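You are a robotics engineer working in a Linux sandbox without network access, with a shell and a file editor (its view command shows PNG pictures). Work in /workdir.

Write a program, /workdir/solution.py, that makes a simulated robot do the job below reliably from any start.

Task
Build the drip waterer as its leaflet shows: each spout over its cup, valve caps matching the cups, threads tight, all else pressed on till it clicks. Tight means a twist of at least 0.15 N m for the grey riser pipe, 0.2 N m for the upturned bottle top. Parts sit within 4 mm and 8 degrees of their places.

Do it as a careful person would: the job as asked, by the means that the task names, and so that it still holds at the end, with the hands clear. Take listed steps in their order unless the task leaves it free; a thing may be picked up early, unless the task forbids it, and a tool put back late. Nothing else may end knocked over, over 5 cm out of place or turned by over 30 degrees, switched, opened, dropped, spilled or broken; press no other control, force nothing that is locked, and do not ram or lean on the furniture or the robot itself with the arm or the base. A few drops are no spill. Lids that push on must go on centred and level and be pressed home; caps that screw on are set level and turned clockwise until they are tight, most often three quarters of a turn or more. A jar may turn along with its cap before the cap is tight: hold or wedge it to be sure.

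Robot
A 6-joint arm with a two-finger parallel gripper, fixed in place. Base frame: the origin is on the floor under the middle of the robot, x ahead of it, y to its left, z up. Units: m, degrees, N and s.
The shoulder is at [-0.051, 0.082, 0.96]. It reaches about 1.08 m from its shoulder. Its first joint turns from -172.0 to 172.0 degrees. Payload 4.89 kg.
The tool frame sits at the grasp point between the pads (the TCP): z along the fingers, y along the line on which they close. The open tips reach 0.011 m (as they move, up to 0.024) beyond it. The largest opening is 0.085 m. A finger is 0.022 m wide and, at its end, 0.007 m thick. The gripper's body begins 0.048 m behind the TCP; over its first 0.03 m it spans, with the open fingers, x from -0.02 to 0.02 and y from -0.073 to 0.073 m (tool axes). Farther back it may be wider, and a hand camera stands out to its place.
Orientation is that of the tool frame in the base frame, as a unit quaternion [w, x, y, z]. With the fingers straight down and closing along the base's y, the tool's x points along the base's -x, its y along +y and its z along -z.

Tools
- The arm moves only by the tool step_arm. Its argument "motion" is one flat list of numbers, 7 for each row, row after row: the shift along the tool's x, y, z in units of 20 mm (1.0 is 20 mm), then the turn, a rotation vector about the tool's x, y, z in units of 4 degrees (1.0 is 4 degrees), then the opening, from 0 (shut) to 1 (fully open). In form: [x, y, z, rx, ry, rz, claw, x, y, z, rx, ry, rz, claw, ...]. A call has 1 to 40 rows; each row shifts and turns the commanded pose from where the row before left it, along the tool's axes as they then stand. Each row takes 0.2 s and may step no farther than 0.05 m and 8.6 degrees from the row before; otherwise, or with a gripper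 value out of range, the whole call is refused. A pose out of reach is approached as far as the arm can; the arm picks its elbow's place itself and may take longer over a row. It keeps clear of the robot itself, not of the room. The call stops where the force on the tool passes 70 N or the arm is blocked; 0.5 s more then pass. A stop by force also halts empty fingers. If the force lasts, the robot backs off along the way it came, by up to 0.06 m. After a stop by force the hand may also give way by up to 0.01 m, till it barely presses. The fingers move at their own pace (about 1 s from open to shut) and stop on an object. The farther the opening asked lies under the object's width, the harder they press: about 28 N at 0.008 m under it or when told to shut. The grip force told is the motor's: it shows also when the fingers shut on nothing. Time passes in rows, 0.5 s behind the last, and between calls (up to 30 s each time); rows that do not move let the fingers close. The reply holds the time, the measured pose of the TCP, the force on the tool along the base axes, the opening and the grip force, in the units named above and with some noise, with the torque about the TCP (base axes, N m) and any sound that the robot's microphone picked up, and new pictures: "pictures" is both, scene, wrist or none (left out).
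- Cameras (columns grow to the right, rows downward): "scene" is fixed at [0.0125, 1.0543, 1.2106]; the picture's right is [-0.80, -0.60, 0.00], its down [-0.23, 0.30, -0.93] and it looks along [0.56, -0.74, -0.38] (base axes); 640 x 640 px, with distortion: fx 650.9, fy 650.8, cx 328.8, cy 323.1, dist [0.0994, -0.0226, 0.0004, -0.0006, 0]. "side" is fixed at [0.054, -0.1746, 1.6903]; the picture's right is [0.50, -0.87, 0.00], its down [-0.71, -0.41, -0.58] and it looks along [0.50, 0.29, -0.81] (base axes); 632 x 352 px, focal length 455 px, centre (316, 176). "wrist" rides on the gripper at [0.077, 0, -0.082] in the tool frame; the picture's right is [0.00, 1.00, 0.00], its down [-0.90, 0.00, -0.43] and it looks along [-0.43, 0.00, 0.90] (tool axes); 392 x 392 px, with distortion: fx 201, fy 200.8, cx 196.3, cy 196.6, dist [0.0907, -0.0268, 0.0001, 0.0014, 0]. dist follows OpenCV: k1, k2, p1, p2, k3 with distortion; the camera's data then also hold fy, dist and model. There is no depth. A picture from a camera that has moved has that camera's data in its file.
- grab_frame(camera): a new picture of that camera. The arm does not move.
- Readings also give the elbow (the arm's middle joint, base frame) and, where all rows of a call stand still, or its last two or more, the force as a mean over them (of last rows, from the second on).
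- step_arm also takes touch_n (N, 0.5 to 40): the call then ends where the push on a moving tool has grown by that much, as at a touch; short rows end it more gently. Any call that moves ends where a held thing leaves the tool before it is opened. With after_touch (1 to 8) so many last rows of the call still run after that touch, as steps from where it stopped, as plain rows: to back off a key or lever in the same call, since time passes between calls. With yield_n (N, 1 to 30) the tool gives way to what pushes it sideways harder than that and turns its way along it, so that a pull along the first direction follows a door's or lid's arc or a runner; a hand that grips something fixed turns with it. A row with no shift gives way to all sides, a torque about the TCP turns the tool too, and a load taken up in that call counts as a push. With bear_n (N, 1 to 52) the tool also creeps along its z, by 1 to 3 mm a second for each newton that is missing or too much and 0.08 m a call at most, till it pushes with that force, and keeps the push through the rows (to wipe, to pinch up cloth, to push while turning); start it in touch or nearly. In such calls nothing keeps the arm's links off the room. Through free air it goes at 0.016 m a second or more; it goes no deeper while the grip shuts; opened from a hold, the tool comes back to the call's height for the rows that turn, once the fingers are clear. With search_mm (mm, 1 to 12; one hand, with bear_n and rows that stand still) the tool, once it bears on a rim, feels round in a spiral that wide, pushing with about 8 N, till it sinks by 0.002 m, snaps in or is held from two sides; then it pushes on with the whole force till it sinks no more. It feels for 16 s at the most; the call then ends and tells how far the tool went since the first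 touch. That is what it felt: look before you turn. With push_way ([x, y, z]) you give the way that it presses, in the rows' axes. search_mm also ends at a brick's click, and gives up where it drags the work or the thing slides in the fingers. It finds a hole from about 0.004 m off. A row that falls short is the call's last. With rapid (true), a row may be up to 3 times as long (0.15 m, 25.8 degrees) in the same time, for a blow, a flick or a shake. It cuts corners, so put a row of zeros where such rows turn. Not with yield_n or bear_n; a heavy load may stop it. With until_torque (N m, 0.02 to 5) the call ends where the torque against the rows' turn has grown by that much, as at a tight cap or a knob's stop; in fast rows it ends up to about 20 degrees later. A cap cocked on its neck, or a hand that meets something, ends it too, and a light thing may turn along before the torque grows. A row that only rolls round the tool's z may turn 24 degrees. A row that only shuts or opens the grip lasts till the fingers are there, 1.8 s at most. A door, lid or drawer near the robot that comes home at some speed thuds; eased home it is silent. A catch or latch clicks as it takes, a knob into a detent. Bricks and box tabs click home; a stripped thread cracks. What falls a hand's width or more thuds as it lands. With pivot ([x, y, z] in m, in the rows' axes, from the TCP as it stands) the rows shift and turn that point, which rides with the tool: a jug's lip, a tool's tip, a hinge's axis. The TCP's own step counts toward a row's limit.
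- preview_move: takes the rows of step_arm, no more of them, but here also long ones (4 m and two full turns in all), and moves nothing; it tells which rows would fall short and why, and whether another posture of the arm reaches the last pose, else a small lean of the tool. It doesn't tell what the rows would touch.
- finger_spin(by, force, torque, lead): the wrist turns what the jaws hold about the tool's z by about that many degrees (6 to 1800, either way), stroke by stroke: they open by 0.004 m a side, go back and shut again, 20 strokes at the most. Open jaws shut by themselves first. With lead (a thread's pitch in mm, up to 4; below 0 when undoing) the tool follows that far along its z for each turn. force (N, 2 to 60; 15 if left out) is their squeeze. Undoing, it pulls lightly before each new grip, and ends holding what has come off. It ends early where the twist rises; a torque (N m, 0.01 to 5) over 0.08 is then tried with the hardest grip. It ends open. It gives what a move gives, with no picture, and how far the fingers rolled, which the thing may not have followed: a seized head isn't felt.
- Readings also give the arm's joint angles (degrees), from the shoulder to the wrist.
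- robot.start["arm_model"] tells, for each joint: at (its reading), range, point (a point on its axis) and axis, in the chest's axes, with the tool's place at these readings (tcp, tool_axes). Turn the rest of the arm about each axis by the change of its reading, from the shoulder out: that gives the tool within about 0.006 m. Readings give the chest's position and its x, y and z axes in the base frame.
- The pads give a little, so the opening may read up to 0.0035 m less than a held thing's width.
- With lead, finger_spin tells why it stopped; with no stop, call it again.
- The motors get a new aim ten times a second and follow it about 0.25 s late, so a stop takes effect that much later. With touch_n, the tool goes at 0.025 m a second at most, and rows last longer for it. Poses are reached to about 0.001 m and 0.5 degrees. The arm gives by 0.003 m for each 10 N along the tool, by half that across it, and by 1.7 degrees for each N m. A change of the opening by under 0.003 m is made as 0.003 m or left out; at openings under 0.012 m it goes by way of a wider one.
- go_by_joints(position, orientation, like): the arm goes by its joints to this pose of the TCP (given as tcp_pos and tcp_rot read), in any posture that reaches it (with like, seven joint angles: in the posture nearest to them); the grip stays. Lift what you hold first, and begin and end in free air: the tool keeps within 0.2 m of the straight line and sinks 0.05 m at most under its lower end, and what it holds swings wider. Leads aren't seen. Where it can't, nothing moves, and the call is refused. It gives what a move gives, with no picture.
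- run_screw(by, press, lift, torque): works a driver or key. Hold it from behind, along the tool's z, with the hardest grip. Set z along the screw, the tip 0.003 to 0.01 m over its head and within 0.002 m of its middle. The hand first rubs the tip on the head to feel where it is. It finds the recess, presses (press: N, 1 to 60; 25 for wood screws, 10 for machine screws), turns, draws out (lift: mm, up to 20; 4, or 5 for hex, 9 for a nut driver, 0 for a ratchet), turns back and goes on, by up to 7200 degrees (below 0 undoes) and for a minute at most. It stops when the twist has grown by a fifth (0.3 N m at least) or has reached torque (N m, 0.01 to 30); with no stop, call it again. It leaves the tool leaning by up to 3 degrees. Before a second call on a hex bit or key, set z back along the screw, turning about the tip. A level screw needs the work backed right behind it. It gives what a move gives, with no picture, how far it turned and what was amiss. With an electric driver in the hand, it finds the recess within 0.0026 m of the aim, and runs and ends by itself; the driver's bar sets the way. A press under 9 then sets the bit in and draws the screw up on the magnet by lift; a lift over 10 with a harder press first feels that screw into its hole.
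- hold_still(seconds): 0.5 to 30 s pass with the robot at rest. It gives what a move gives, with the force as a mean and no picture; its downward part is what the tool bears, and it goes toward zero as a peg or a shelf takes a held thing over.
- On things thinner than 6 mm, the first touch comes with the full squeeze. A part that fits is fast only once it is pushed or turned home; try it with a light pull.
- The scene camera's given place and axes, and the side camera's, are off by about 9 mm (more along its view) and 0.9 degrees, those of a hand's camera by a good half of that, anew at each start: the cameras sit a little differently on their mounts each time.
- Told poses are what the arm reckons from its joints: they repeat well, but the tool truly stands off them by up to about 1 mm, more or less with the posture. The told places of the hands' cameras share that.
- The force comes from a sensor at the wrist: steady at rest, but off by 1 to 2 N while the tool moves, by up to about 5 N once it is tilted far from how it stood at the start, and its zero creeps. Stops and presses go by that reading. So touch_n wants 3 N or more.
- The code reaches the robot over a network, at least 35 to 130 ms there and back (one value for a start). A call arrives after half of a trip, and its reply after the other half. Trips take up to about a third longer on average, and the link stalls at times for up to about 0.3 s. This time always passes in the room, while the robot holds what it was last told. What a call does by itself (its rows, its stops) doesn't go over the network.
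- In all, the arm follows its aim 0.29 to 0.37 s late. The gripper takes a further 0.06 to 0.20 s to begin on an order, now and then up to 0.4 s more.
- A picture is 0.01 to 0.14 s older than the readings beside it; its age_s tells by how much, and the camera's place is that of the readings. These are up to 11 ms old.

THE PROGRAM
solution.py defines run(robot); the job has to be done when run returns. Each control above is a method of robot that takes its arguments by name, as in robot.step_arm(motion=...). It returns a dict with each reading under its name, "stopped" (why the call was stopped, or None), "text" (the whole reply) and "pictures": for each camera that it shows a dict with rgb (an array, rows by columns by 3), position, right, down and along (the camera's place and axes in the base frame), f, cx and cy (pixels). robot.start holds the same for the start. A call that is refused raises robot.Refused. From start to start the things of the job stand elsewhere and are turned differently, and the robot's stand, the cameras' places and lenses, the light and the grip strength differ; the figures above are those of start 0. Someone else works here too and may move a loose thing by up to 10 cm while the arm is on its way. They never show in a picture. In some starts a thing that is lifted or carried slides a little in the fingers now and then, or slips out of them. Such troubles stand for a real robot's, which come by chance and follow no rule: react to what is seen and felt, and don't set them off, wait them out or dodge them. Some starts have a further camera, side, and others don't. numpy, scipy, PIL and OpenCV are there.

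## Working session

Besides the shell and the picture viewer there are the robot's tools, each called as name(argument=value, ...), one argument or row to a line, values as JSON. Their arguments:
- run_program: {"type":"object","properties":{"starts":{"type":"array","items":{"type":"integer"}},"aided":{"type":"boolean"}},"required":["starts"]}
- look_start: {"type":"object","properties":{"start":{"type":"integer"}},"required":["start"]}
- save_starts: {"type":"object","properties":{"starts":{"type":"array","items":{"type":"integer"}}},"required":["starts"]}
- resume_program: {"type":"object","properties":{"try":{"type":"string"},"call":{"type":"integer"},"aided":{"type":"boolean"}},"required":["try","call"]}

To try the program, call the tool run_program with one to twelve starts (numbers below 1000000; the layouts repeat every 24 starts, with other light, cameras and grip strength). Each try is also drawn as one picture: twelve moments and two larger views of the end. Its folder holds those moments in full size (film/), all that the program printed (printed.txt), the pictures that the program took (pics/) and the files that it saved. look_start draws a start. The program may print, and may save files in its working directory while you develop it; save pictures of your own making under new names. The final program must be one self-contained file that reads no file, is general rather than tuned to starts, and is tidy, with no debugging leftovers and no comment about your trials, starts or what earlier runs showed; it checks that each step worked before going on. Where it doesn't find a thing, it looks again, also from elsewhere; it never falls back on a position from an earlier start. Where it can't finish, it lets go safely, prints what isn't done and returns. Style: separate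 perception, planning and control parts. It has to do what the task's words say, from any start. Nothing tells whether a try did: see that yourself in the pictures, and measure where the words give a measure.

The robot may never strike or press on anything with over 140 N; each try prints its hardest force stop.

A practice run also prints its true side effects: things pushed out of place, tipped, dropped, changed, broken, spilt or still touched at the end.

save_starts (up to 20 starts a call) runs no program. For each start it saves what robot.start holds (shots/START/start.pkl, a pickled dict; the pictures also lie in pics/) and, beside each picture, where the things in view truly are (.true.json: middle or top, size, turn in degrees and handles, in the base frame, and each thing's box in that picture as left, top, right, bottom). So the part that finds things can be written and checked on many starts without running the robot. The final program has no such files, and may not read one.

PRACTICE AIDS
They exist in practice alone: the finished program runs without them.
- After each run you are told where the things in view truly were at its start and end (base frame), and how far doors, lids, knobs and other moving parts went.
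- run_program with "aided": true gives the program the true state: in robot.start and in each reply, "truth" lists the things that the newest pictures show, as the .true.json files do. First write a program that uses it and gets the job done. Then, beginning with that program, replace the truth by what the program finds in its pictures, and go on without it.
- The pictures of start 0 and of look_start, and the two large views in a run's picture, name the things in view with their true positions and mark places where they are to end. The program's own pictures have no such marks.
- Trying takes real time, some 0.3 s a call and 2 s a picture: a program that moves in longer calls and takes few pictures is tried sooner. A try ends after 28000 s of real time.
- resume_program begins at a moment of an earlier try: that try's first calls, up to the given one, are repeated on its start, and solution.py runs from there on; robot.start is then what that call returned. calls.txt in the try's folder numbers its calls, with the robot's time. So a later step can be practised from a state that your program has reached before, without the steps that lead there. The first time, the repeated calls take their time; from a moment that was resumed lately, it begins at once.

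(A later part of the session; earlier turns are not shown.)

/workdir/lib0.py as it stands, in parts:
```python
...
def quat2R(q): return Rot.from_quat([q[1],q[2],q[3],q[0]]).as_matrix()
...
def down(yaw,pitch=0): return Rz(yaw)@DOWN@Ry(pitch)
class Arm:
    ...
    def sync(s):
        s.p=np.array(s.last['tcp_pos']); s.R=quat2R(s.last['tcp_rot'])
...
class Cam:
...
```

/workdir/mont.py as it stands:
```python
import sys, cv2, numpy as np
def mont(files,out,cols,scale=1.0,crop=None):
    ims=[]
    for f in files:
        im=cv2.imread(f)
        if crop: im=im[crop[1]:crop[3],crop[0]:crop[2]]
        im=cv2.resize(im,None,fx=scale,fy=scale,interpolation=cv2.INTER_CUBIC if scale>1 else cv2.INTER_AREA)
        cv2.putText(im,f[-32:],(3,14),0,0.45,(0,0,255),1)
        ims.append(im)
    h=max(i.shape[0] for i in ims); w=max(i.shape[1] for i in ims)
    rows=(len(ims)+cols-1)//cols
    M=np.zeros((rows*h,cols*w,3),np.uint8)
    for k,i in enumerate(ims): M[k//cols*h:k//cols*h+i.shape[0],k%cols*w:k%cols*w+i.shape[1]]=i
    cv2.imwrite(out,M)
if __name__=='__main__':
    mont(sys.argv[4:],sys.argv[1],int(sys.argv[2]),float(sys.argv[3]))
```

run_program(
  starts=[24,25,26,27,28,29,30,31],
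  aided=true,
)

```text
start 24: the program ran to its end; ended at 30 s after 22 calls; force stops 0; side effects: none; picture: runs/005_start24/film.png
truly, at the start (base frame, m): slate waterer base middle [0.62, 0.204, 0.749], turned -92.0 degrees; red succulent cup middle [0.406, -0.097, 0.757], turned 76.0 degrees; orange strainer middle [0.645, 0.45, 0.74], turned -66.0 degrees; blue succulent cup middle [0.413, 0.014, 0.757], turned -83.0 degrees; white succulent cup middle [0.418, 0.495, 0.757], turned -23.0 degrees; yellow succulent cup middle [0.529, 0.538, 0.757], turned -82.0 degrees; blue valve cap middle [0.5, 0.162, 0.73], turned -142.0 degrees; yellow valve cap middle [0.359, 0.239, 0.73], turned -57.0 degrees; copper spout middle [0.619, -0.139, 0.787], turned 160.0 degrees; copper spout middle [0.562, -0.119, 0.787], turned 160.0 degrees; copper spout middle [0.675, -0.16, 0.787], turned 160.0 degrees; white valve cap middle [0.458, 0.239, 0.73], turned 160.0 degrees; copper spout middle [0.732, -0.18, 0.787], turned 160.0 degrees; black drain cap middle [0.4, 0.162, 0.73], turned -84.0 degrees; grey riser pipe middle [0.465, 0.345, 0.735], turned -44.0 degrees; red valve cap middle [0.422, 0.088, 0.73], turned 96.0 degrees
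truly, at the end (base frame, m): slate waterer base middle [0.62, 0.204, 0.749], turned -92.0 degrees; red succulent cup middle [0.406, -0.097, 0.757], turned 76.0 degrees; orange strainer middle [0.645, 0.45, 0.74], turned -66.0 degrees; blue succulent cup middle [0.413, 0.014, 0.757], turned -83.0 degrees; white succulent cup middle [0.418, 0.495, 0.757], turned -23.0 degrees; yellow succulent cup middle [0.529, 0.538, 0.757], turned -82.0 degrees; blue valve cap middle [0.5, 0.162, 0.73], turned -142.0 degrees; yellow valve cap middle [0.359, 0.239, 0.73], turned -57.0 degrees; copper spout middle [0.619, -0.139, 0.787], turned 160.0 degrees; copper spout middle [0.562, -0.119, 0.787], turned 160.0 degrees; copper spout middle [0.675, -0.16, 0.787], turned 160.0 degrees; white valve cap middle [0.458, 0.239, 0.73], turned 160.0 degrees; copper spout middle [0.732, -0.18, 0.787], turned 160.0 degrees; black drain cap middle [0.4, 0.162, 0.73], turned -84.0 degrees; grey riser pipe middle [0.465, 0.345, 0.735], turned -44.0 degrees; red valve cap middle [0.422, 0.088, 0.73], turned 96.0 degrees
0.42 -0.1 [0.4204, -0.101, 1.0792] None
0.42 0.15 [0.4198, 0.15, 1.0795] None
0.42 0.4 [0.4199, 0.4, 1.0795] None
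0.42 0.65 [0.4198, 0.6495, 1.0802] None
0.42 0.85 [0.4196, 0.7933, 1.0792] None
0.6 0.7 [0.5988, 0.6438, 1.0791] None
0.6 0.45 [0.5999, 0.3932, 1.0782] None
0.6 0.2 [0.5994, 0.1432, 1.0773] None
0.6 -0.05 [0.5999, -0.1065, 1.0757] None

start 25: the program ran to its end; ended at 27 s after 22 calls; force stops 0; side effects: none; picture: runs/005_start25/film.png
truly, at the start (base frame, m): slate waterer base middle [0.651, 0.246, 0.749], turned -91.0 degrees; red succulent cup middle [0.522, -0.132, 0.757], turned -153.0 degrees; orange strainer middle [0.429, 0.573, 0.74], turned 70.0 degrees; blue succulent cup middle [0.449, 0.191, 0.757], turned 63.0 degrees; white succulent cup middle [0.466, 0.458, 0.757], turned -97.0 degrees; yellow succulent cup middle [0.512, 0.581, 0.757], turned -143.0 degrees; blue valve cap middle [0.441, 0.681, 0.73], turned 64.0 degrees; yellow valve cap middle [0.852, 0.271, 0.73], turned -131.0 degrees; copper spout middle [0.727, -0.105, 0.787], turned 148.0 degrees; copper spout middle [0.676, -0.073, 0.787], turned 148.0 degrees; copper spout middle [0.777, -0.137, 0.787], turned 148.0 degrees; white valve cap middle [0.462, 0.291, 0.73], turned -9.0 degrees; copper spout middle [0.828, -0.169, 0.787], turned 148.0 degrees; black drain cap middle [0.814, 0.192, 0.73], turned 52.0 degrees; grey riser pipe middle [0.593, 0.544, 0.735], turned 68.0 degrees; red valve cap middle [0.781, 0.254, 0.73], turned -118.0 degrees
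truly, at the end (base frame, m): slate waterer base middle [0.651, 0.246, 0.749], turned -91.0 degrees; red succulent cup middle [0.522, -0.132, 0.757], turned -153.0 degrees; orange strainer middle [0.429, 0.573, 0.74], turned 70.0 degrees; blue succulent cup middle [0.449, 0.191, 0.757], turned 63.0 degrees; white succulent cup middle [0.466, 0.458, 0.757], turned -97.0 degrees; yellow succulent cup middle [0.512, 0.581, 0.757], turned -143.0 degrees; blue valve cap middle [0.441, 0.681, 0.73], turned 64.0 degrees; yellow valve cap middle [0.852, 0.271, 0.73], turned -131.0 degrees; copper spout middle [0.727, -0.105, 0.787], turned 148.0 degrees; copper spout middle [0.676, -0.073, 0.787], turned 148.0 degrees; copper spout middle [0.777, -0.137, 0.787], turned 148.0 degrees; white valve cap middle [0.462, 0.291, 0.73], turned -9.0 degrees; copper spout middle [0.828, -0.169, 0.787], turned 148.0 degrees; black drain cap middle [0.814, 0.192, 0.73], turned 52.0 degrees; grey riser pipe middle [0.593, 0.544, 0.735], turned 68.0 degrees; red valve cap middle [0.781, 0.254, 0.73], turned -118.0 degrees
0.42 -0.1 [0.4203, -0.1006, 1.0799] None
0.42 0.15 [0.4202, 0.1503, 1.08] None
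0.42 0.4 [0.4199, 0.4004, 1.0803] None
0.42 0.65 [0.4201, 0.6499, 1.0797] None
0.42 0.85 [0.4197, 0.7929, 1.0794] None
0.6 0.7 [0.5988, 0.6433, 1.0799] None
0.6 0.45 [0.5993, 0.3926, 1.0788] None
0.6 0.2 [0.599, 0.143, 1.0784] None
0.6 -0.05 [0.5993, -0.1068, 1.0775] None

start 26: the program ran to its end; ended at 27 s after 22 calls; force stops 0; side effects: none; picture: runs/005_start26/film.png
truly, at the start (base frame, m): slate waterer base middle [0.618, 0.296, 0.749], turned -83.0 degrees; red succulent cup middle [0.447, 0.191, 0.757], turned -38.0 degrees; orange strainer middle [0.502, 0.607, 0.728], turned -98.0 degrees; blue succulent cup middle [0.515, -0.005, 0.757], turned 77.0 degrees; white succulent cup middle [0.448, 0.535, 0.757], turned 58.0 degrees; yellow succulent cup middle [0.439, 0.369, 0.757], turned 142.0 degrees; blue valve cap middle [0.621, 0.709, 0.73], turned 19.0 degrees; yellow valve cap middle [0.413, 0.03, 0.73], turned 16.0 degrees; copper spout middle [0.699, -0.033, 0.787], turned 164.0 degrees; copper spout middle [0.642, -0.016, 0.787], turned 164.0 degrees; copper spout middle [0.757, -0.05, 0.787], turned 164.0 degrees; white valve cap middle [0.835, 0.296, 0.73], turned 113.0 degrees; copper spout middle [0.814, -0.067, 0.787], turned 164.0 degrees; black drain cap middle [0.418, 0.095, 0.73], turned 8.0 degrees; grey riser pipe middle [0.463, 0.701, 0.735], turned -86.0 degrees; red valve cap middle [0.764, 0.312, 0.73], turned -146.0 degrees
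truly, at the end (base frame, m): slate waterer base middle [0.618, 0.296, 0.749], turned -83.0 degrees; red succulent cup middle [0.447, 0.191, 0.757], turned -38.0 degrees; orange strainer middle [0.502, 0.607, 0.728], turned -98.0 degrees; blue succulent cup middle [0.515, -0.005, 0.757], turned 77.0 degrees; white succulent cup middle [0.448, 0.535, 0.757], turned 58.0 degrees; yellow succulent cup middle [0.439, 0.369, 0.757], turned 142.0 degrees; blue valve cap middle [0.621, 0.709, 0.73], turned 19.0 degrees; yellow valve cap middle [0.413, 0.03, 0.73], turned 16.0 degrees; copper spout middle [0.699, -0.033, 0.787], turned 164.0 degrees; copper spout middle [0.642, -0.016, 0.787], turned 164.0 degrees; copper spout middle [0.757, -0.05, 0.787], turned 164.0 degrees; white valve cap middle [0.835, 0.296, 0.73], turned 113.0 degrees; copper spout middle [0.814, -0.067, 0.787], turned 164.0 degrees; black drain cap middle [0.418, 0.095, 0.73], turned 8.0 degrees; grey riser pipe middle [0.463, 0.701, 0.735], turned -86.0 degrees; red valve cap middle [0.764, 0.312, 0.73], turned -146.0 degrees
0.42 -0.1 [0.4199, -0.1012, 1.0795] None
0.42 0.15 [0.4198, 0.1495, 1.08] None
0.42 0.4 [0.42, 0.3999, 1.0801] None
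0.42 0.65 [0.4203, 0.6494, 1.0801] None
0.42 0.85 [0.4199, 0.7931, 1.0792] None
0.6 0.7 [0.5999, 0.6423, 1.0795] None
0.6 0.45 [0.5999, 0.3925, 1.0783] None
0.6 0.2 [0.6001, 0.143, 1.0773] None
0.6 -0.05 [0.5992, -0.107, 1.0767] None

start 27: the program ran to its end; ended at 22 s after 22 calls; force stops 0; side effects: none; picture: runs/005_start27/film.png
truly, at the start (base frame, m): slate waterer base middle [0.478, 0.182, 0.749], turned -99.0 degrees; red succulent cup middle [0.274, 0.09, 0.757], turned 148.0 degrees; orange strainer middle [0.563, 0.423, 0.74], turned -29.0 degrees; blue succulent cup middle [0.337, -0.154, 0.757], turned -119.0 degrees; white succulent cup middle [0.299, 0.384, 0.757], turned 46.0 degrees; yellow succulent cup middle [0.485, 0.572, 0.757], turned -93.0 degrees; blue valve cap middle [0.262, 0.173, 0.73], turned 18.0 degrees; yellow valve cap middle [0.276, 0.263, 0.73], turned 123.0 degrees; copper spout middle [0.532, -0.142, 0.787], turned -175.0 degrees; copper spout middle [0.472, -0.147, 0.787], turned -175.0 degrees; copper spout middle [0.591, -0.136, 0.787], turned -175.0 degrees; white valve cap middle [0.32, -0.036, 0.73], turned -82.0 degrees; copper spout middle [0.651, -0.131, 0.787], turned -175.0 degrees; black drain cap middle [0.277, -0.073, 0.73], turned -93.0 degrees; grey riser pipe middle [0.433, 0.473, 0.735], turned 178.0 degrees; red valve cap middle [0.625, 0.179, 0.73], turned -15.0 degrees
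truly, at the end (base frame, m): slate waterer base middle [0.478, 0.182, 0.749], turned -99.0 degrees; red succulent cup middle [0.274, 0.09, 0.757], turned 148.0 degrees; orange strainer middle [0.563, 0.423, 0.74], turned -29.0 degrees; blue succulent cup middle [0.337, -0.154, 0.757], turned -119.0 degrees; white succulent cup middle [0.299, 0.384, 0.757], turned 46.0 degrees; yellow succulent cup middle [0.485, 0.572, 0.757], turned -93.0 degrees; blue valve cap middle [0.262, 0.173, 0.73], turned 18.0 degrees; yellow valve cap middle [0.276, 0.263, 0.73], turned 123.0 degrees; copper spout middle [0.532, -0.142, 0.787], turned -175.0 degrees; copper spout middle [0.472, -0.147, 0.787], turned -175.0 degrees; copper spout middle [0.591, -0.136, 0.787], turned -175.0 degrees; white valve cap middle [0.32, -0.036, 0.73], turned -82.0 degrees; copper spout middle [0.651, -0.131, 0.787], turned -175.0 degrees; black drain cap middle [0.277, -0.073, 0.73], turned -93.0 degrees; grey riser pipe middle [0.433, 0.473, 0.735], turned 178.0 degrees; red valve cap middle [0.625, 0.179, 0.73], turned -15.0 degrees
0.42 -0.1 [0.2674, 0.3144, 1.0795] None
0.42 0.15 [0.2672, 0.5658, 1.0799] None
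0.42 0.4 [0.2684, 0.8143, 1.0792] None
0.42 0.65 [0.2683, 0.8227, 1.0788] None
0.42 0.85 [0.2683, 0.824, 1.0791] None
0.6 0.7 [0.4453, 0.6737, 1.052] None
0.6 0.45 [0.4448, 0.4234, 1.0497] None
0.6 0.2 [0.4438, 0.1735, 1.0481] None
0.6 -0.05 [0.4434, -0.0763, 1.0467] None

start 28: the program ran to its end; ended at 26 s after 22 calls; force stops 0; side effects: none; picture: runs/005_start28/film.png
truly, at the start (base frame, m): slate waterer base middle [0.565, 0.172, 0.749], turned -91.0 degrees; red succulent cup middle [0.384, -0.074, 0.757], turned 145.0 degrees; orange strainer middle [0.591, 0.618, 0.74], turned -124.0 degrees; blue succulent cup middle [0.373, -0.209, 0.757], turned 94.0 degrees; white succulent cup middle [0.454, 0.448, 0.757], turned -6.0 degrees; yellow succulent cup middle [0.358, 0.534, 0.757], turned -177.0 degrees; blue valve cap middle [0.45, 0.308, 0.73], turned 25.0 degrees; yellow valve cap middle [0.754, 0.176, 0.73], turned -148.0 degrees; copper spout middle [0.56, -0.174, 0.787], turned 165.0 degrees; copper spout middle [0.502, -0.158, 0.787], turned 165.0 degrees; copper spout middle [0.618, -0.189, 0.787], turned 165.0 degrees; white valve cap middle [0.376, 0.242, 0.73], turned 111.0 degrees; copper spout middle [0.676, -0.205, 0.787], turned 165.0 degrees; black drain cap middle [0.388, 0.357, 0.73], turned 24.0 degrees; grey riser pipe middle [0.501, 0.516, 0.775], turned -59.0 degrees; red valve cap middle [0.433, 0.2, 0.73], turned -89.0 degrees
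truly, at the end (base frame, m): slate waterer base middle [0.565, 0.172, 0.749], turned -91.0 degrees; red succulent cup middle [0.384, -0.074, 0.757], turned 145.0 degrees; orange strainer middle [0.591, 0.618, 0.74], turned -124.0 degrees; blue succulent cup middle [0.373, -0.209, 0.757], turned 94.0 degrees; white succulent cup middle [0.454, 0.448, 0.757], turned -6.0 degrees; yellow succulent cup middle [0.358, 0.534, 0.757], turned -177.0 degrees; blue valve cap middle [0.45, 0.308, 0.73], turned 25.0 degrees; yellow valve cap middle [0.754, 0.176, 0.73], turned -148.0 degrees; copper spout middle [0.56, -0.174, 0.787], turned 165.0 degrees; copper spout middle [0.502, -0.158, 0.787], turned 165.0 degrees; copper spout middle [0.618, -0.189, 0.787], turned 165.0 degrees; white valve cap middle [0.376, 0.242, 0.73], turned 111.0 degrees; copper spout middle [0.676, -0.205, 0.787], turned 165.0 degrees; black drain cap middle [0.388, 0.357, 0.73], turned 24.0 degrees; grey riser pipe middle [0.501, 0.516, 0.775], turned -59.0 degrees; red valve cap middle [0.433, 0.2, 0.73], turned -89.0 degrees
0.42 -0.1 [0.4196, -0.1001, 1.0797] None
0.42 0.15 [0.4197, 0.1504, 1.0803] None
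0.42 0.4 [0.4199, 0.4006, 1.0804] None
0.42 0.65 [0.4208, 0.6489, 1.0811] None
0.42 0.85 [0.4198, 0.7926, 1.0804] None
0.6 0.7 [0.5994, 0.6429, 1.0801] None
0.6 0.45 [0.5995, 0.3928, 1.0786] None
0.6 0.2 [0.5997, 0.1426, 1.0782] None
0.6 -0.05 [0.6002, -0.1069, 1.0771] None

start 29: the program ran to its end; ended at 25 s after 22 calls; force stops 0; side effects: none; picture: runs/005_start29/film.png
truly, at the start (base frame, m): slate waterer base middle [0.665, 0.255, 0.749], turned -87.0 degrees; red succulent cup middle [0.547, -0.015, 0.757], turned 21.0 degrees; orange strainer middle [0.673, 0.638, 0.745], turned -170.0 degrees; blue succulent cup middle [0.497, 0.135, 0.757], turned -40.0 degrees; white succulent cup middle [0.46, 0.302, 0.757], turned 63.0 degrees; yellow succulent cup middle [0.447, 0.593, 0.757], turned -126.0 degrees; blue valve cap middle [0.53, 0.416, 0.73], turned 48.0 degrees; yellow valve cap middle [0.486, 0.475, 0.73], turned -163.0 degrees; copper spout middle [0.762, -0.11, 0.787], turned 176.0 degrees; copper spout middle [0.702, -0.106, 0.787], turned 176.0 degrees; copper spout middle [0.822, -0.114, 0.787], turned 176.0 degrees; white valve cap middle [0.446, 0.406, 0.73], turned -20.0 degrees; copper spout middle [0.882, -0.118, 0.787], turned 176.0 degrees; black drain cap middle [0.539, 0.212, 0.73], turned -67.0 degrees; grey riser pipe middle [0.596, 0.571, 0.735], turned 62.0 degrees; red valve cap middle [0.537, 0.342, 0.73], turned -146.0 degrees
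truly, at the end (base frame, m): slate waterer base middle [0.665, 0.255, 0.749], turned -87.0 degrees; red succulent cup middle [0.547, -0.015, 0.757], turned 21.0 degrees; orange strainer middle [0.673, 0.638, 0.745], turned -170.0 degrees; blue succulent cup middle [0.497, 0.135, 0.757], turned -40.0 degrees; white succulent cup middle [0.46, 0.302, 0.757], turned 63.0 degrees; yellow succulent cup middle [0.447, 0.593, 0.757], turned -126.0 degrees; blue valve cap middle [0.53, 0.416, 0.73], turned 48.0 degrees; yellow valve cap middle [0.486, 0.475, 0.73], turned -163.0 degrees; copper spout middle [0.762, -0.11, 0.787], turned 176.0 degrees; copper spout middle [0.702, -0.106, 0.787], turned 176.0 degrees; copper spout middle [0.822, -0.114, 0.787], turned 176.0 degrees; white valve cap middle [0.446, 0.406, 0.73], turned -20.0 degrees; copper spout middle [0.882, -0.118, 0.787], turned 176.0 degrees; black drain cap middle [0.539, 0.212, 0.73], turned -67.0 degrees; grey riser pipe middle [0.596, 0.571, 0.735], turned 62.0 degrees; red valve cap middle [0.537, 0.342, 0.73], turned -146.0 degrees
0.42 -0.1 [0.4205, -0.0999, 1.08] None
0.42 0.15 [0.4201, 0.1501, 1.0801] None
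0.42 0.4 [0.4203, 0.4001, 1.0797] None
0.42 0.65 [0.4202, 0.6493, 1.0794] None
0.42 0.85 [0.4201, 0.7927, 1.0795] None
0.6 0.7 [0.5994, 0.6423, 1.0796] None
0.6 0.45 [0.5999, 0.3929, 1.0788] None
0.6 0.2 [0.5999, 0.1425, 1.0779] None
0.6 -0.05 [0.6002, -0.1074, 1.0774] None

start 30: the program ran to its end; ended at 26 s after 22 calls; force stops 0; side effects: none; picture: runs/005_start30/film.png
truly, at the start (base frame, m): slate waterer base middle [0.706, 0.287, 0.749], turned -91.0 degrees; red succulent cup middle [0.952, 0.109, 0.757], turned 7.0 degrees; orange strainer middle [0.592, 0.658, 0.74], turned -17.0 degrees; blue succulent cup middle [0.55, 0.246, 0.757], turned 120.0 degrees; white succulent cup middle [0.661, 0.561, 0.757], turned -11.0 degrees; yellow succulent cup middle [0.517, 0.629, 0.757], turned -80.0 degrees; blue valve cap middle [0.516, 0.151, 0.73], turned 16.0 degrees; yellow valve cap middle [0.545, 0.051, 0.73], turned -23.0 degrees; copper spout middle [0.692, -0.056, 0.787], turned 159.0 degrees; copper spout middle [0.636, -0.034, 0.787], turned 159.0 degrees; copper spout middle [0.748, -0.077, 0.787], turned 159.0 degrees; white valve cap middle [0.586, 0.603, 0.73], turned 50.0 degrees; copper spout middle [0.804, -0.099, 0.787], turned 159.0 degrees; black drain cap middle [0.838, 0.227, 0.73], turned -15.0 degrees; grey riser pipe middle [0.499, 0.388, 0.735], turned -38.0 degrees; red valve cap middle [0.588, 0.441, 0.73], turned 64.0 degrees
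truly, at the end (base frame, m): slate waterer base middle [0.706, 0.287, 0.749], turned -91.0 degrees; red succulent cup middle [0.952, 0.109, 0.757], turned 7.0 degrees; orange strainer middle [0.592, 0.658, 0.74], turned -17.0 degrees; blue succulent cup middle [0.55, 0.246, 0.757], turned 120.0 degrees; white succulent cup middle [0.661, 0.561, 0.757], turned -11.0 degrees; yellow succulent cup middle [0.517, 0.629, 0.757], turned -80.0 degrees; blue valve cap middle [0.516, 0.151, 0.73], turned 16.0 degrees; yellow valve cap middle [0.545, 0.051, 0.73], turned -23.0 degrees; copper spout middle [0.692, -0.056, 0.787], turned 159.0 degrees; copper spout middle [0.636, -0.034, 0.787], turned 159.0 degrees; copper spout middle [0.748, -0.077, 0.787], turned 159.0 degrees; white valve cap middle [0.586, 0.603, 0.73], turned 50.0 degrees; copper spout middle [0.804, -0.099, 0.787], turned 159.0 degrees; black drain cap middle [0.838, 0.227, 0.73], turned -15.0 degrees; grey riser pipe middle [0.499, 0.388, 0.735], turned -38.0 degrees; red valve cap middle [0.588, 0.441, 0.73], turned 64.0 degrees
0.42 -0.1 [0.4198, -0.1004, 1.08] None
0.42 0.15 [0.4196, 0.1502, 1.0798] None
0.42 0.4 [0.4197, 0.4002, 1.0795] None
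0.42 0.65 [0.419, 0.65, 1.0797] None
0.42 0.85 [0.4188, 0.7932, 1.0796] None
0.6 0.7 [0.5995, 0.6434, 1.0795] None
0.6 0.45 [0.5994, 0.3932, 1.0786] None
0.6 0.2 [0.5992, 0.1437, 1.0775] None
0.6 -0.05 [0.6001, -0.1066, 1.0763] None

start 31: the program ran to its end; ended at 26 s after 22 calls; force stops 0; side effects: none; picture: runs/005_start31/film.png
truly, at the start (base frame, m): slate waterer base middle [0.555, 0.25, 0.749], turned -90.0 degrees; red succulent cup middle [0.317, 0.05, 0.757], turned -80.0 degrees; orange strainer middle [0.476, 0.531, 0.74], turned 138.0 degrees; blue succulent cup middle [0.389, -0.126, 0.757], turned 25.0 degrees; white succulent cup middle [0.462, 0.601, 0.757], turned 1.0 degrees; yellow succulent cup middle [0.338, 0.47, 0.757], turned 172.0 degrees; blue valve cap middle [0.412, 0.39, 0.73], turned 173.0 degrees; yellow valve cap middle [0.424, 0.045, 0.73], turned -125.0 degrees; copper spout middle [0.582, -0.123, 0.787], turned -150.0 degrees; copper spout middle [0.53, -0.153, 0.787], turned -150.0 degrees; copper spout middle [0.635, -0.094, 0.787], turned -150.0 degrees; white valve cap middle [0.749, 0.288, 0.73], turned 64.0 degrees; copper spout middle [0.687, -0.064, 0.787], turned -150.0 degrees; black drain cap middle [0.395, 0.136, 0.73], turned 71.0 degrees; grey riser pipe middle [0.394, 0.279, 0.735], turned 164.0 degrees; red valve cap middle [0.418, 0.207, 0.73], turned -156.0 degrees
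truly, at the end (base frame, m): slate waterer base middle [0.555, 0.25, 0.749], turned -90.0 degrees; red succulent cup middle [0.317, 0.05, 0.757], turned -80.0 degrees; orange strainer middle [0.476, 0.531, 0.74], turned 138.0 degrees; blue succulent cup middle [0.389, -0.126, 0.757], turned 25.0 degrees; white succulent cup middle [0.462, 0.601, 0.757], turned 1.0 degrees; yellow succulent cup middle [0.338, 0.47, 0.757], turned 172.0 degrees; blue valve cap middle [0.412, 0.39, 0.73], turned 173.0 degrees; yellow valve cap middle [0.424, 0.045, 0.73], turned -125.0 degrees; copper spout middle [0.582, -0.123, 0.787], turned -150.0 degrees; copper spout middle [0.53, -0.153, 0.787], turned -150.0 degrees; copper spout middle [0.635, -0.094, 0.787], turned -150.0 degrees; white valve cap middle [0.749, 0.288, 0.73], turned 64.0 degrees; copper spout middle [0.687, -0.064, 0.787], turned -150.0 degrees; black drain cap middle [0.395, 0.136, 0.73], turned 71.0 degrees; grey riser pipe middle [0.394, 0.279, 0.735], turned 164.0 degrees; red valve cap middle [0.418, 0.207, 0.73], turned -156.0 degrees
0.42 -0.1 [0.4199, -0.1003, 1.0798] None
0.42 0.15 [0.4199, 0.15, 1.0805] None
0.42 0.4 [0.4194, 0.4002, 1.08] None
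0.42 0.65 [0.4193, 0.6495, 1.08] None
0.42 0.85 [0.4188, 0.7935, 1.0795] None
0.6 0.7 [0.5987, 0.6436, 1.0796] None
0.6 0.45 [0.5987, 0.3937, 1.079] None
0.6 0.2 [0.5997, 0.1439, 1.0778] None
0.6 -0.05 [0.5994, -0.1059, 1.0772] None
```

```bash
cd /workdir; python3 -c "
from lib0 import *
L=pickle.load(open('runs/005_start27/log.pkl','rb'))
print(L[0][1]['text']); print({k:v for k,v in L[0][1].items() if k not in ('text','truth')}); print(L[2][1]['text'])
print(pickle.load(open('shots/3/start.pkl','rb'))['text'])
from mont import mont
import glob
mont([sorted(glob.glob(f'runs/005_start{s}/pics/*wrist.png'))[-1] for s in range(24,32)],'v/a.png',4,1.2)
mont(sorted(glob.glob(f'runs/005_start31/pics/*wrist.png'))[1:9],'v/b.png',4,1)
"
```

```text
time_s: 2.5
tcp_pos: [0.2674, 0.3144, 1.0795]
tcp_rot: [0.029, 0.001, 1.0, 0.001]
ft_force: [-0.2, 0.2, 0.2]
torque: [-0.03, 0.0, 0.0]
opening: 0.0853
finger_force: 0.0
joint angles: [37.1, -20.1, 0.0, 116.3, 98.9, 91.9, 37.1]
elbow: [-0.0599, -0.0819, 1.3589]
out of reach, approached as far as the arm can: row 5 (row 5: the arm would meet the robot's body; short by 0.02 m and 0.0 degrees)
joints allow a turn about the tool's z of: [130.0, -210.0]
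chest position: [0.0, 0.0001, 0.9599]
chest axes: [[1.0, -0.0001, 0.0], [0.0001, 1.0, 0.0], [0.0, 0.0, 1.0]]
{'stopped': None, 'time_s': 2.5, 'tcp_pos': [0.2674, 0.3144, 1.0795], 'tcp_rot': [0.029, 0.001, 1.0, 0.001], 'ft_force': [-0.2, 0.2, 0.2], 'torque': [-0.03, 0.0, 0.0], 'opening': 0.0853, 'finger_force': 0.0, 'joint angles': [37.1, -20.1, 0.0, 116.3, 98.9, 91.9, 37.1], 'elbow': [-0.0599, -0.0819, 1.3589], 'out of reach, approached as far as the arm can': "row 5 (row 5: the arm would meet the robot's body; short by 0.02 m and 0.0 degrees)", "joints allow a turn about the tool's z of": [130.0, -210.0], 'chest position': [0.0, 0.0001, 0.9599], 'chest axes': [[1.0, -0.0001, 0.0], [0.0001, 1.0, 0.0], [0.0, 0.0, 1.0]], 'pictures': None}
time_s: 6.9
tcp_pos: [0.2684, 0.8143, 1.0792]
tcp_rot: [0.03, 0.001, 1.0, -0.001]
ft_force: [0.5, 0.0, -0.1]
torque: [-0.01, 0.08, 0.01]
opening: 0.0853
finger_force: 0.0
joint angles: [67.4, 56.8, 0.0, 14.5, 72.5, 93.2, 67.4]
elbow: [0.1899, 0.3309, 1.193]
joints allow a turn about the tool's z of: [100.0, -240.0]
chest position: [0.0, 0.0002, 0.9599]
chest axes: [[1.0, 0.0001, 0.0], [-0.0001, 1.0, 0.0], [0.0, 0.0, 1.0]]
time_s: 0.0
tcp_pos: [0.2803, 0.3657, 1.0226]
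tcp_rot: [-0.002, 0.001, 1.0, 0.001]
ft_force: [0.0, 0.0, 0.0]
torque: [0.0, 0.0, 0.0]
opening: 0.0852
finger_force: 0.1
joint angles: [40.5, -9.4, 0.0, 116.4, 106.9, 89.8, 40.6]
elbow: [0.0031, -0.04, 1.379]
chest position: [0.0, -0.0001, 0.96]
chest axes: [[1.0, 0.0, 0.0], [0.0, 1.0, 0.0], [0.0, 0.0, 1.0]]
```

View /workdir/v/a.png

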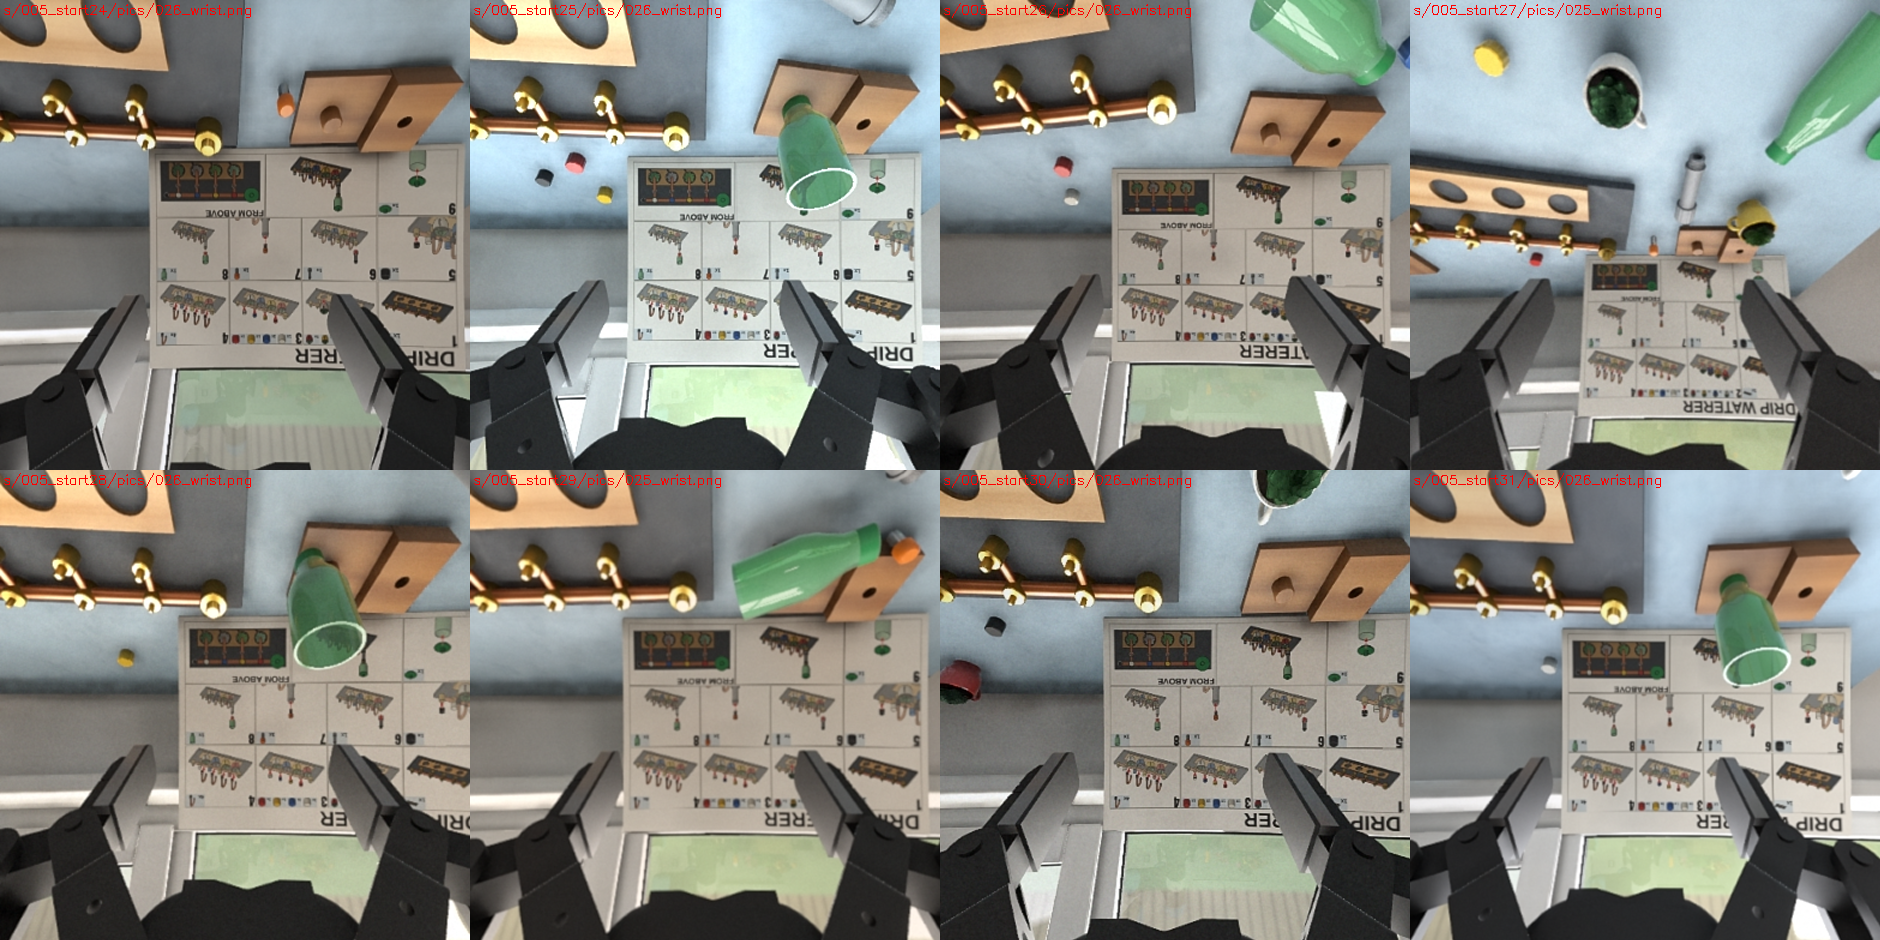

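View /workdir/v/b.png

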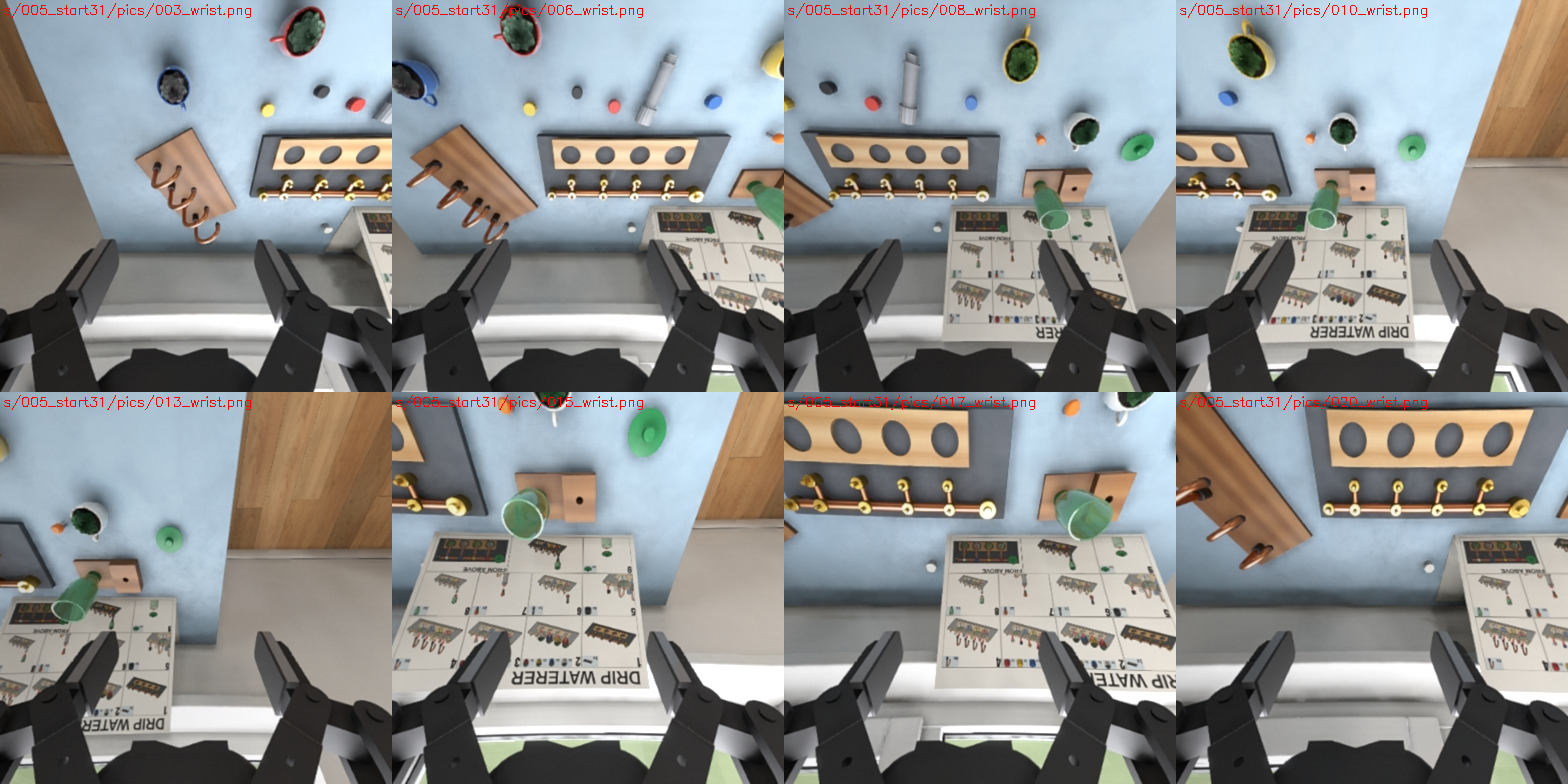

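```bash
cd /workdir; python3 -c "
from lib0 import *
np.set_printoptions(precision=4,suppress=True,linewidth=200)
for s in (24,25):
  L=pickle.load(open(f'runs/005_start{s}/log.pkl','rb'))
  for tag,d,p,t in L:
    c=Cam(p); R=quat2R(d['tcp_rot'])
    print(s,R.T@(c.C-d['tcp_pos']),R.T@c.R[:,2],R.T@c.R[:,0],d['opening'])
"
cat > solution.py <<'E'
import sys; sys.path.insert(0,'/workdir')
from lib0 import *
def run(robot):
    a=Arm(robot)
    log=[]
    def shot(tag):
        r=a.r.grab_frame(camera='wrist'); log.append((tag,dict(a.last,pictures=None),r['pictures']['wrist'],r.get('truth')))
    def go(p,R,**k):
        r=a.go(p,R,**k)
        if 'out of reach' in r['text']: print('short',p,r['text'].split('out of reach')[1][:120])
        a.sync()
    def look(t,yaw,pitch,dist,tag,safe=0.97):
        R=down(yaw,pitch); d=R@np.array([-0.55,0,0.835]) if 0 else R@np.array([-0.36,0,0.933])
        C=np.array(t)-d*dist; p=C-R@np.array([0.077,0,-0.082])
        go([a.p[0],a.p[1],max(safe,a.p[2])],a.R)
        go([p[0],p[1],max(safe,p[2])],R); go(p,R,touch_n=10) if p[2]<0.8 else go(p,R); shot(tag); print(tag,np.round(p,3))
    go([0.45,0.4,1.0],down(0))
    for yaw,pitch in [(0,0),(60,0),(120,0),(60,20),(0,20),(-60,20),(-60,0),(-120,0),(-120,-20),(0,-25)]:
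        look([0.6,0.17,0.74],yaw,pitch,0.27,'base',0.93)
    for y in (0.06,0.2,0.35):
        look([0.65,y,0.76],0,-30,0.19,'manifold',0.88)
    look([0.66,0.37,0.76],-70,-25,0.18,'stud',0.9)
    look([0.66,0.03,0.76],70,-25,0.2,'drain',0.95)
    look([0.645,0.45,0.74],30,-30,0.19,'strainer',0.9)
    look([0.66,0.53,0.74],0,10,0.2,'block',0.92)
    look([0.66,0.53,0.74],60,-25,0.22,'block',0.92)
    look([0.65,0.65,0.73],0,10,0.19,'lid',0.92)
    look([0.65,0.65,0.73],60,-35,0.21,'lid',0.92)
    look([0.5,0.65,0.74],60,20,0.25,'bottle',0.92)
    look([0.5,0.65,0.74],-20,0,0.25,'bottle',0.92)
    look([0.465,0.345,0.735],45,20,0.18,'pipe',0.92)
    look([0.465,0.345,0.735],-45,-25,0.2,'pipe',0.92)
    look([0.465,0.345,0.735],135,-25,0.2,'pipe',0.92)
    look([0.418,0.495,0.76],67,-45,0.2,'cup',0.92)
    look([0.418,0.495,0.76],0,20,0.19,'cup',0.92)
    look([0.458,0.239,0.73],0,20,0.15,'cap',0.92)
    look([0.4,0.162,0.73],90,-35,0.18,'cap',0.92)
    look([0.562,-0.119,0.79],-20,-50,0.2,'spout',0.95)
    look([0.6,-0.13,0.79],-20,20,0.22,'spout',0.95)
    look([0.64,-0.15,0.77],60,-20,0.26,'spout',0.95)
    look([0.64,-0.15,0.77],-100,-20,0.26,'spout',0.95)
    look([0.73,0.40,0.77],0,-35,0.2,'leaf',0.97)
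    look([0.76,0.5,0.86],0,-40,0.3,'leaf',0.97)
    pickle.dump(log,open('log.pkl','wb'))
E
```

```text
24 [ 0.0775 -0.0003 -0.0813] [-0.4324 -0.0017  0.9017] [0.0014 1.     0.0026] 0.0853
24 [ 0.0776 -0.0011 -0.0816] [-0.4328  0.0017  0.9015] [ 0.      1.     -0.0019] 0.0853
24 [ 0.0775 -0.0011 -0.0811] [-0.4326  0.0001  0.9016] [0.0005 1.     0.0002] 0.0853
24 [ 0.0775 -0.0009 -0.0811] [-0.4325  0.0004  0.9016] [ 0.0007  1.     -0.0001] 0.0853
24 [ 0.0774 -0.0007 -0.0814] [-0.4316  0.0001  0.9021] [0.0008 1.     0.0003] 0.0853
24 [ 0.0776 -0.0007 -0.0816] [-0.4308  0.0006  0.9024] [ 0.0007  1.     -0.0004] 0.0853
24 [ 0.0775 -0.0006 -0.0815] [-0.4309  0.0006  0.9024] [ 0.0008  1.     -0.0003] 0.0853
24 [ 0.0773 -0.0006 -0.0813] [-0.4311  0.0001  0.9023] [0.0008 1.     0.0002] 0.0853
24 [ 0.0776 -0.0005 -0.0814] [-0.4313 -0.0002  0.9022] [0.0008 1.     0.0006] 0.0853
24 [ 0.0771 -0.0005 -0.082 ] [-0.4305 -0.0011  0.9026] [-0.0004  1.      0.001 ] 0.0853
25 [ 0.0774 -0.0008 -0.0814] [-0.4304 -0.0016  0.9026] [-0.0003  1.      0.0017] 0.0852
25 [ 0.0773 -0.0006 -0.0815] [-0.429   0.0013  0.9033] [-0.0003  1.     -0.0016] 0.0852
25 [ 0.0771 -0.001  -0.0814] [-0.4295  0.0008  0.9031] [-0.0015  1.     -0.0016] 0.0852
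25 [ 0.0772 -0.0011 -0.0817] [-0.4292 -0.0001  0.9032] [-0.0016  1.     -0.0006] 0.0852
25 [ 0.0773 -0.0007 -0.0817] [-0.4299  0.0001  0.9029] [-0.0015  1.     -0.0008] 0.0852
25 [ 0.0774 -0.0007 -0.0814] [-0.4314 -0.0003  0.9022] [-0.0011  1.     -0.0002] 0.0852
25 [ 0.0772 -0.0005 -0.0816] [-0.4298 -0.0005  0.9029] [0.0005 1.     0.0008] 0.0852
25 [ 0.0771 -0.0006 -0.0816] [-0.4297 -0.0017  0.903 ] [-0.0013  1.      0.0012] 0.0852
25 [ 0.0773 -0.0006 -0.0814] [-0.4297 -0.0018  0.9029] [-0.0008  1.      0.0016] 0.0852
25 [ 0.0771 -0.0008 -0.0816] [-0.4298  0.0001  0.9029] [-0.0004  1.     -0.0003] 0.0852
```

run_program(
  starts=[0],
)

```text
start 0: the program ran to its end; ended at 190 s after 141 calls; force stops 0; side effects: none; picture: runs/006_start0/film.png
truly, at the start (base frame, m): slate waterer base middle [0.62, 0.204, 0.749], turned -92.0 degrees; red succulent cup middle [0.406, -0.097, 0.757], turned 76.0 degrees; orange strainer middle [0.645, 0.45, 0.74], turned -66.0 degrees; blue succulent cup middle [0.413, 0.014, 0.757], turned -83.0 degrees; white succulent cup middle [0.418, 0.495, 0.757], turned -23.0 degrees; yellow succulent cup middle [0.529, 0.538, 0.757], turned -82.0 degrees; blue valve cap middle [0.5, 0.162, 0.73], turned -142.0 degrees; yellow valve cap middle [0.359, 0.239, 0.73], turned -57.0 degrees; copper spout middle [0.619, -0.139, 0.787], turned 160.0 degrees; copper spout middle [0.562, -0.119, 0.787], turned 160.0 degrees; copper spout middle [0.675, -0.16, 0.787], turned 160.0 degrees; white valve cap middle [0.458, 0.239, 0.73], turned 160.0 degrees; copper spout middle [0.732, -0.18, 0.787], turned 160.0 degrees; black drain cap middle [0.4, 0.162, 0.73], turned -84.0 degrees; grey riser pipe middle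 [0.465, 0.345, 0.735], turned -44.0 degrees; red valve cap middle [0.422, 0.088, 0.73], turned 96.0 degrees
truly, at the end (base frame, m): slate waterer base middle [0.62, 0.204, 0.749], turned -92.0 degrees; red succulent cup middle [0.406, -0.097, 0.757], turned 76.0 degrees; orange strainer middle [0.645, 0.45, 0.74], turned -66.0 degrees; blue succulent cup middle [0.413, 0.014, 0.757], turned -83.0 degrees; white succulent cup middle [0.418, 0.495, 0.757], turned -23.0 degrees; yellow succulent cup middle [0.529, 0.538, 0.757], turned -82.0 degrees; blue valve cap middle [0.5, 0.162, 0.73], turned -142.0 degrees; yellow valve cap middle [0.359, 0.239, 0.73], turned -57.0 degrees; copper spout middle [0.619, -0.139, 0.787], turned 160.0 degrees; copper spout middle [0.562, -0.119, 0.787], turned 160.0 degrees; copper spout middle [0.675, -0.16, 0.787], turned 160.0 degrees; white valve cap middle [0.458, 0.239, 0.73], turned 160.0 degrees; copper spout middle [0.732, -0.18, 0.787], turned 160.0 degrees; black drain cap middle [0.4, 0.162, 0.73], turned -84.0 degrees; grey riser pipe middle [0.465, 0.345, 0.735], turned -44.0 degrees; red valve cap middle [0.422, 0.088, 0.73], turned 96.0 degrees
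base [0.58 0.17 0.91]
base [0.59  0.153 0.91 ]
base [0.61  0.153 0.91 ]
base [0.62  0.204 0.907]
base [0.639 0.17  0.907]
base [0.62  0.136 0.907]
base [0.59  0.187 0.91 ]
base [0.61  0.187 0.91 ]
base [0.639 0.237 0.893]
base [0.51  0.17  0.885]
manifold [0.61  0.06  0.847]
manifold [0.61  0.2   0.847]
manifold [0.61  0.35  0.847]
stud [0.651 0.394 0.843]
drain [ 0.646 -0.007  0.857]
strainer [0.61  0.43  0.827]
block [0.683 0.53  0.842]
block [0.633 0.483 0.851]
short [np.float64(0.6750128085622334), np.float64(0.65), 0.92] , approached as far as the arm can: row 9 (row 9: joint 3 at its end (1 is at the shoulder); short by 0.016 m and 6.0 de
short [0.67501281 0.65       0.82232926] , approached as far as the arm can: row 3 (row 3: joint 3 at its end (1 is at the shoulder); short by 0.033 m and 2.0 de
lid [0.675 0.65  0.822]
short [np.float64(0.6725), np.float64(0.6435), 0.92] , approached as far as the arm can: row 1 (row 1: joint 3 at its end (1 is at the shoulder); short by 0.012 m and 0.0 de
lid [0.618 0.594 0.824]
short [np.float64(0.5197572713038953), np.float64(0.6842205977172693), 0.92] , approached as far as the arm can: row 7 (row 7: joint 3 at its end (1 is at the shoulder); short by 0.007 m and 3.0 de
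short [0.51975727 0.6842206  0.88657477] , approached as far as the arm can: row 1 (row 1: joint 3 at its end (1 is at the shoulder); short by 0.023 m and 2.0 de
bottle [0.52  0.684 0.887]
bottle [0.488 0.654 0.891]
pipe [0.494 0.374 0.812]
pipe [0.437 0.373 0.832]
pipe [0.493 0.317 0.832]
cup [0.39  0.43  0.837]
cup [0.459 0.495 0.847]
cap [0.499 0.239 0.777]
cap [0.4   0.123 0.807]
short [np.float64(0.48972418980067234), np.float64(-0.0926937564299711), 0.95] , approached as far as the arm can: row 12 (row 12: the arm would meet the robot's body; short by 0.011 m and 5.0 degree
short [ 0.48972419 -0.09269376  0.86106581] , approached as far as the arm can: row 1 (row 1: the arm would meet the robot's body; short by 0.033 m and 7.0 degrees)
spout [ 0.49  -0.093  0.861]
spout [ 0.638 -0.144  0.907]
spout [ 0.605 -0.211  0.915]
spout [ 0.652 -0.081  0.915]
leaf [0.674 0.4   0.859]
leaf [0.609 0.5   0.992]
```

```bash
cd /workdir; python3 -c "
from lib0 import *
np.set_printoptions(precision=4,suppress=True,linewidth=200)
L=pickle.load(open(f'runs/006_start0/log.pkl','rb'))
for tag,d,p,t in L[:12]+L[-6:]:
    c=Cam(p); R=quat2R(d['tcp_rot'])
    print(tag,R.T@(c.C-d['tcp_pos']),np.degrees(Rot.from_matrix(R.T@c.R).as_rotvec()),d['tcp_pos'],d['joint angles'])
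from mont import mont
import glob
f=sorted(glob.glob(f'runs/006_start0/pics/*wrist.png'))[1:]
mont(f[10:22],'v/a.png',4,1.2)
mont(f[22:34],'v/b.png',4,1.2)
"
```

```text
base [ 0.0764  0.0001 -0.0812] [-20.0937 -19.8636  88.4024] [0.5798, 0.1702, 0.91] [4.0, 14.4, 0.0, 109.7, 124.2, 90.2, 3.9]
base [ 0.0765 -0.0005 -0.0813] [-20.0845 -20.0792  88.2707] [0.589, 0.1518, 0.9091] [1.9, 14.9, 0.0, 109.2, 124.1, 89.9, -58.5]
base [ 0.077  -0.001  -0.0811] [-20.1442 -20.0047  88.4065] [0.6096, 0.152, 0.9101] [1.9, 17.2, 0.0, 105.8, 123.0, 90.1, -118.2]
base [ 0.0764 -0.0007 -0.0811] [-20.1228 -19.9654  88.3181] [0.619, 0.2042, 0.9069] [12.8, 28.0, 0.0, 88.8, 103.0, 104.1, -45.6]
base [ 0.0766  0.0006 -0.0811] [-20.0058 -19.9942  88.3848] [0.6387, 0.1699, 0.9068] [3.1, 30.8, 0.0, 82.8, 93.3, 88.9, 2.9]
base [ 0.0764  0.0009 -0.0809] [-19.7203 -19.9453  88.4292] [0.6195, 0.1365, 0.9068] [-6.6, 21.2, 0.0, 99.6, 108.9, 74.2, 51.7]
base [ 0.077   0.0006 -0.0813] [-19.9648 -19.8946  88.363 ] [0.5902, 0.1871, 0.9093] [5.8, 16.4, 0.0, 107.1, 123.3, 90.4, 65.8]
base [ 0.0775  0.0005 -0.0813] [-19.8216 -20.0565  88.3619] [0.6106, 0.1874, 0.9095] [5.4, 18.6, 0.0, 104.0, 122.6, 89.8, 125.5]
base [ 0.0775  0.     -0.0813] [-19.9554 -19.9384  88.2818] [0.6393, 0.2366, 0.893] [15.3, 32.9, 0.0, 83.1, 101.5, 103.9, 137.3]
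base [ 0.0764  0.0004 -0.0811] [-20.0359 -19.9463  88.3817] [0.5089, 0.1702, 0.8854] [5.8, 6.0, 0.0, 138.5, 169.1, 92.3, 5.2]
manifold [ 0.0763  0.0004 -0.0812] [-19.9703 -19.8795  88.4441] [0.6093, 0.06, 0.8464] [-10.0, 20.7, 0.0, 133.0, 183.6, 85.1, -8.5]
manifold [ 0.0768  0.0004 -0.0811] [-20.061  -19.9336  88.4756] [0.6103, 0.1997, 0.8469] [8.6, 24.1, 0.0, 126.2, 179.8, 94.4, 7.1]
spout [ 0.0765  0.0003 -0.081 ] [-19.9639 -19.8686  88.3744] [0.4738, -0.0518, 0.9501] [-45.1, -14.7, 0.0, 159.0, 182.4, 59.5, -35.8]
spout [ 0.0768  0.0003 -0.0817] [-20.0194 -19.9545  88.3573] [0.637, -0.1439, 0.9062] [-26.2, 30.0, 0.0, 84.2, 94.1, 92.1, -5.9]
spout [ 0.0762 -0.0001 -0.0812] [-20.0327 -20.034   88.3901] [0.6051, -0.2108, 0.9152] [-42.6, 18.3, 0.0, 104.5, 118.1, 70.8, -103.7]
spout [ 0.0773  0.0004 -0.0815] [-19.8889 -19.9092  88.2939] [0.6523, -0.08, 0.9159] [-12.7, 22.3, 0.0, 100.3, 123.6, 109.8, 87.1]
leaf [ 0.0763  0.0002 -0.0809] [-19.9026 -19.8535  88.4458] [0.6744, 0.4003, 0.8587] [27.7, 37.8, 0.0, 100.3, 170.0, 105.5, 23.3]
leaf [ 0.0767  0.0002 -0.0808] [-20.0829 -19.8955  88.3807] [0.6092, 0.4998, 0.9913] [39.5, 29.0, 0.0, 93.4, 155.5, 113.8, 32.2]
```

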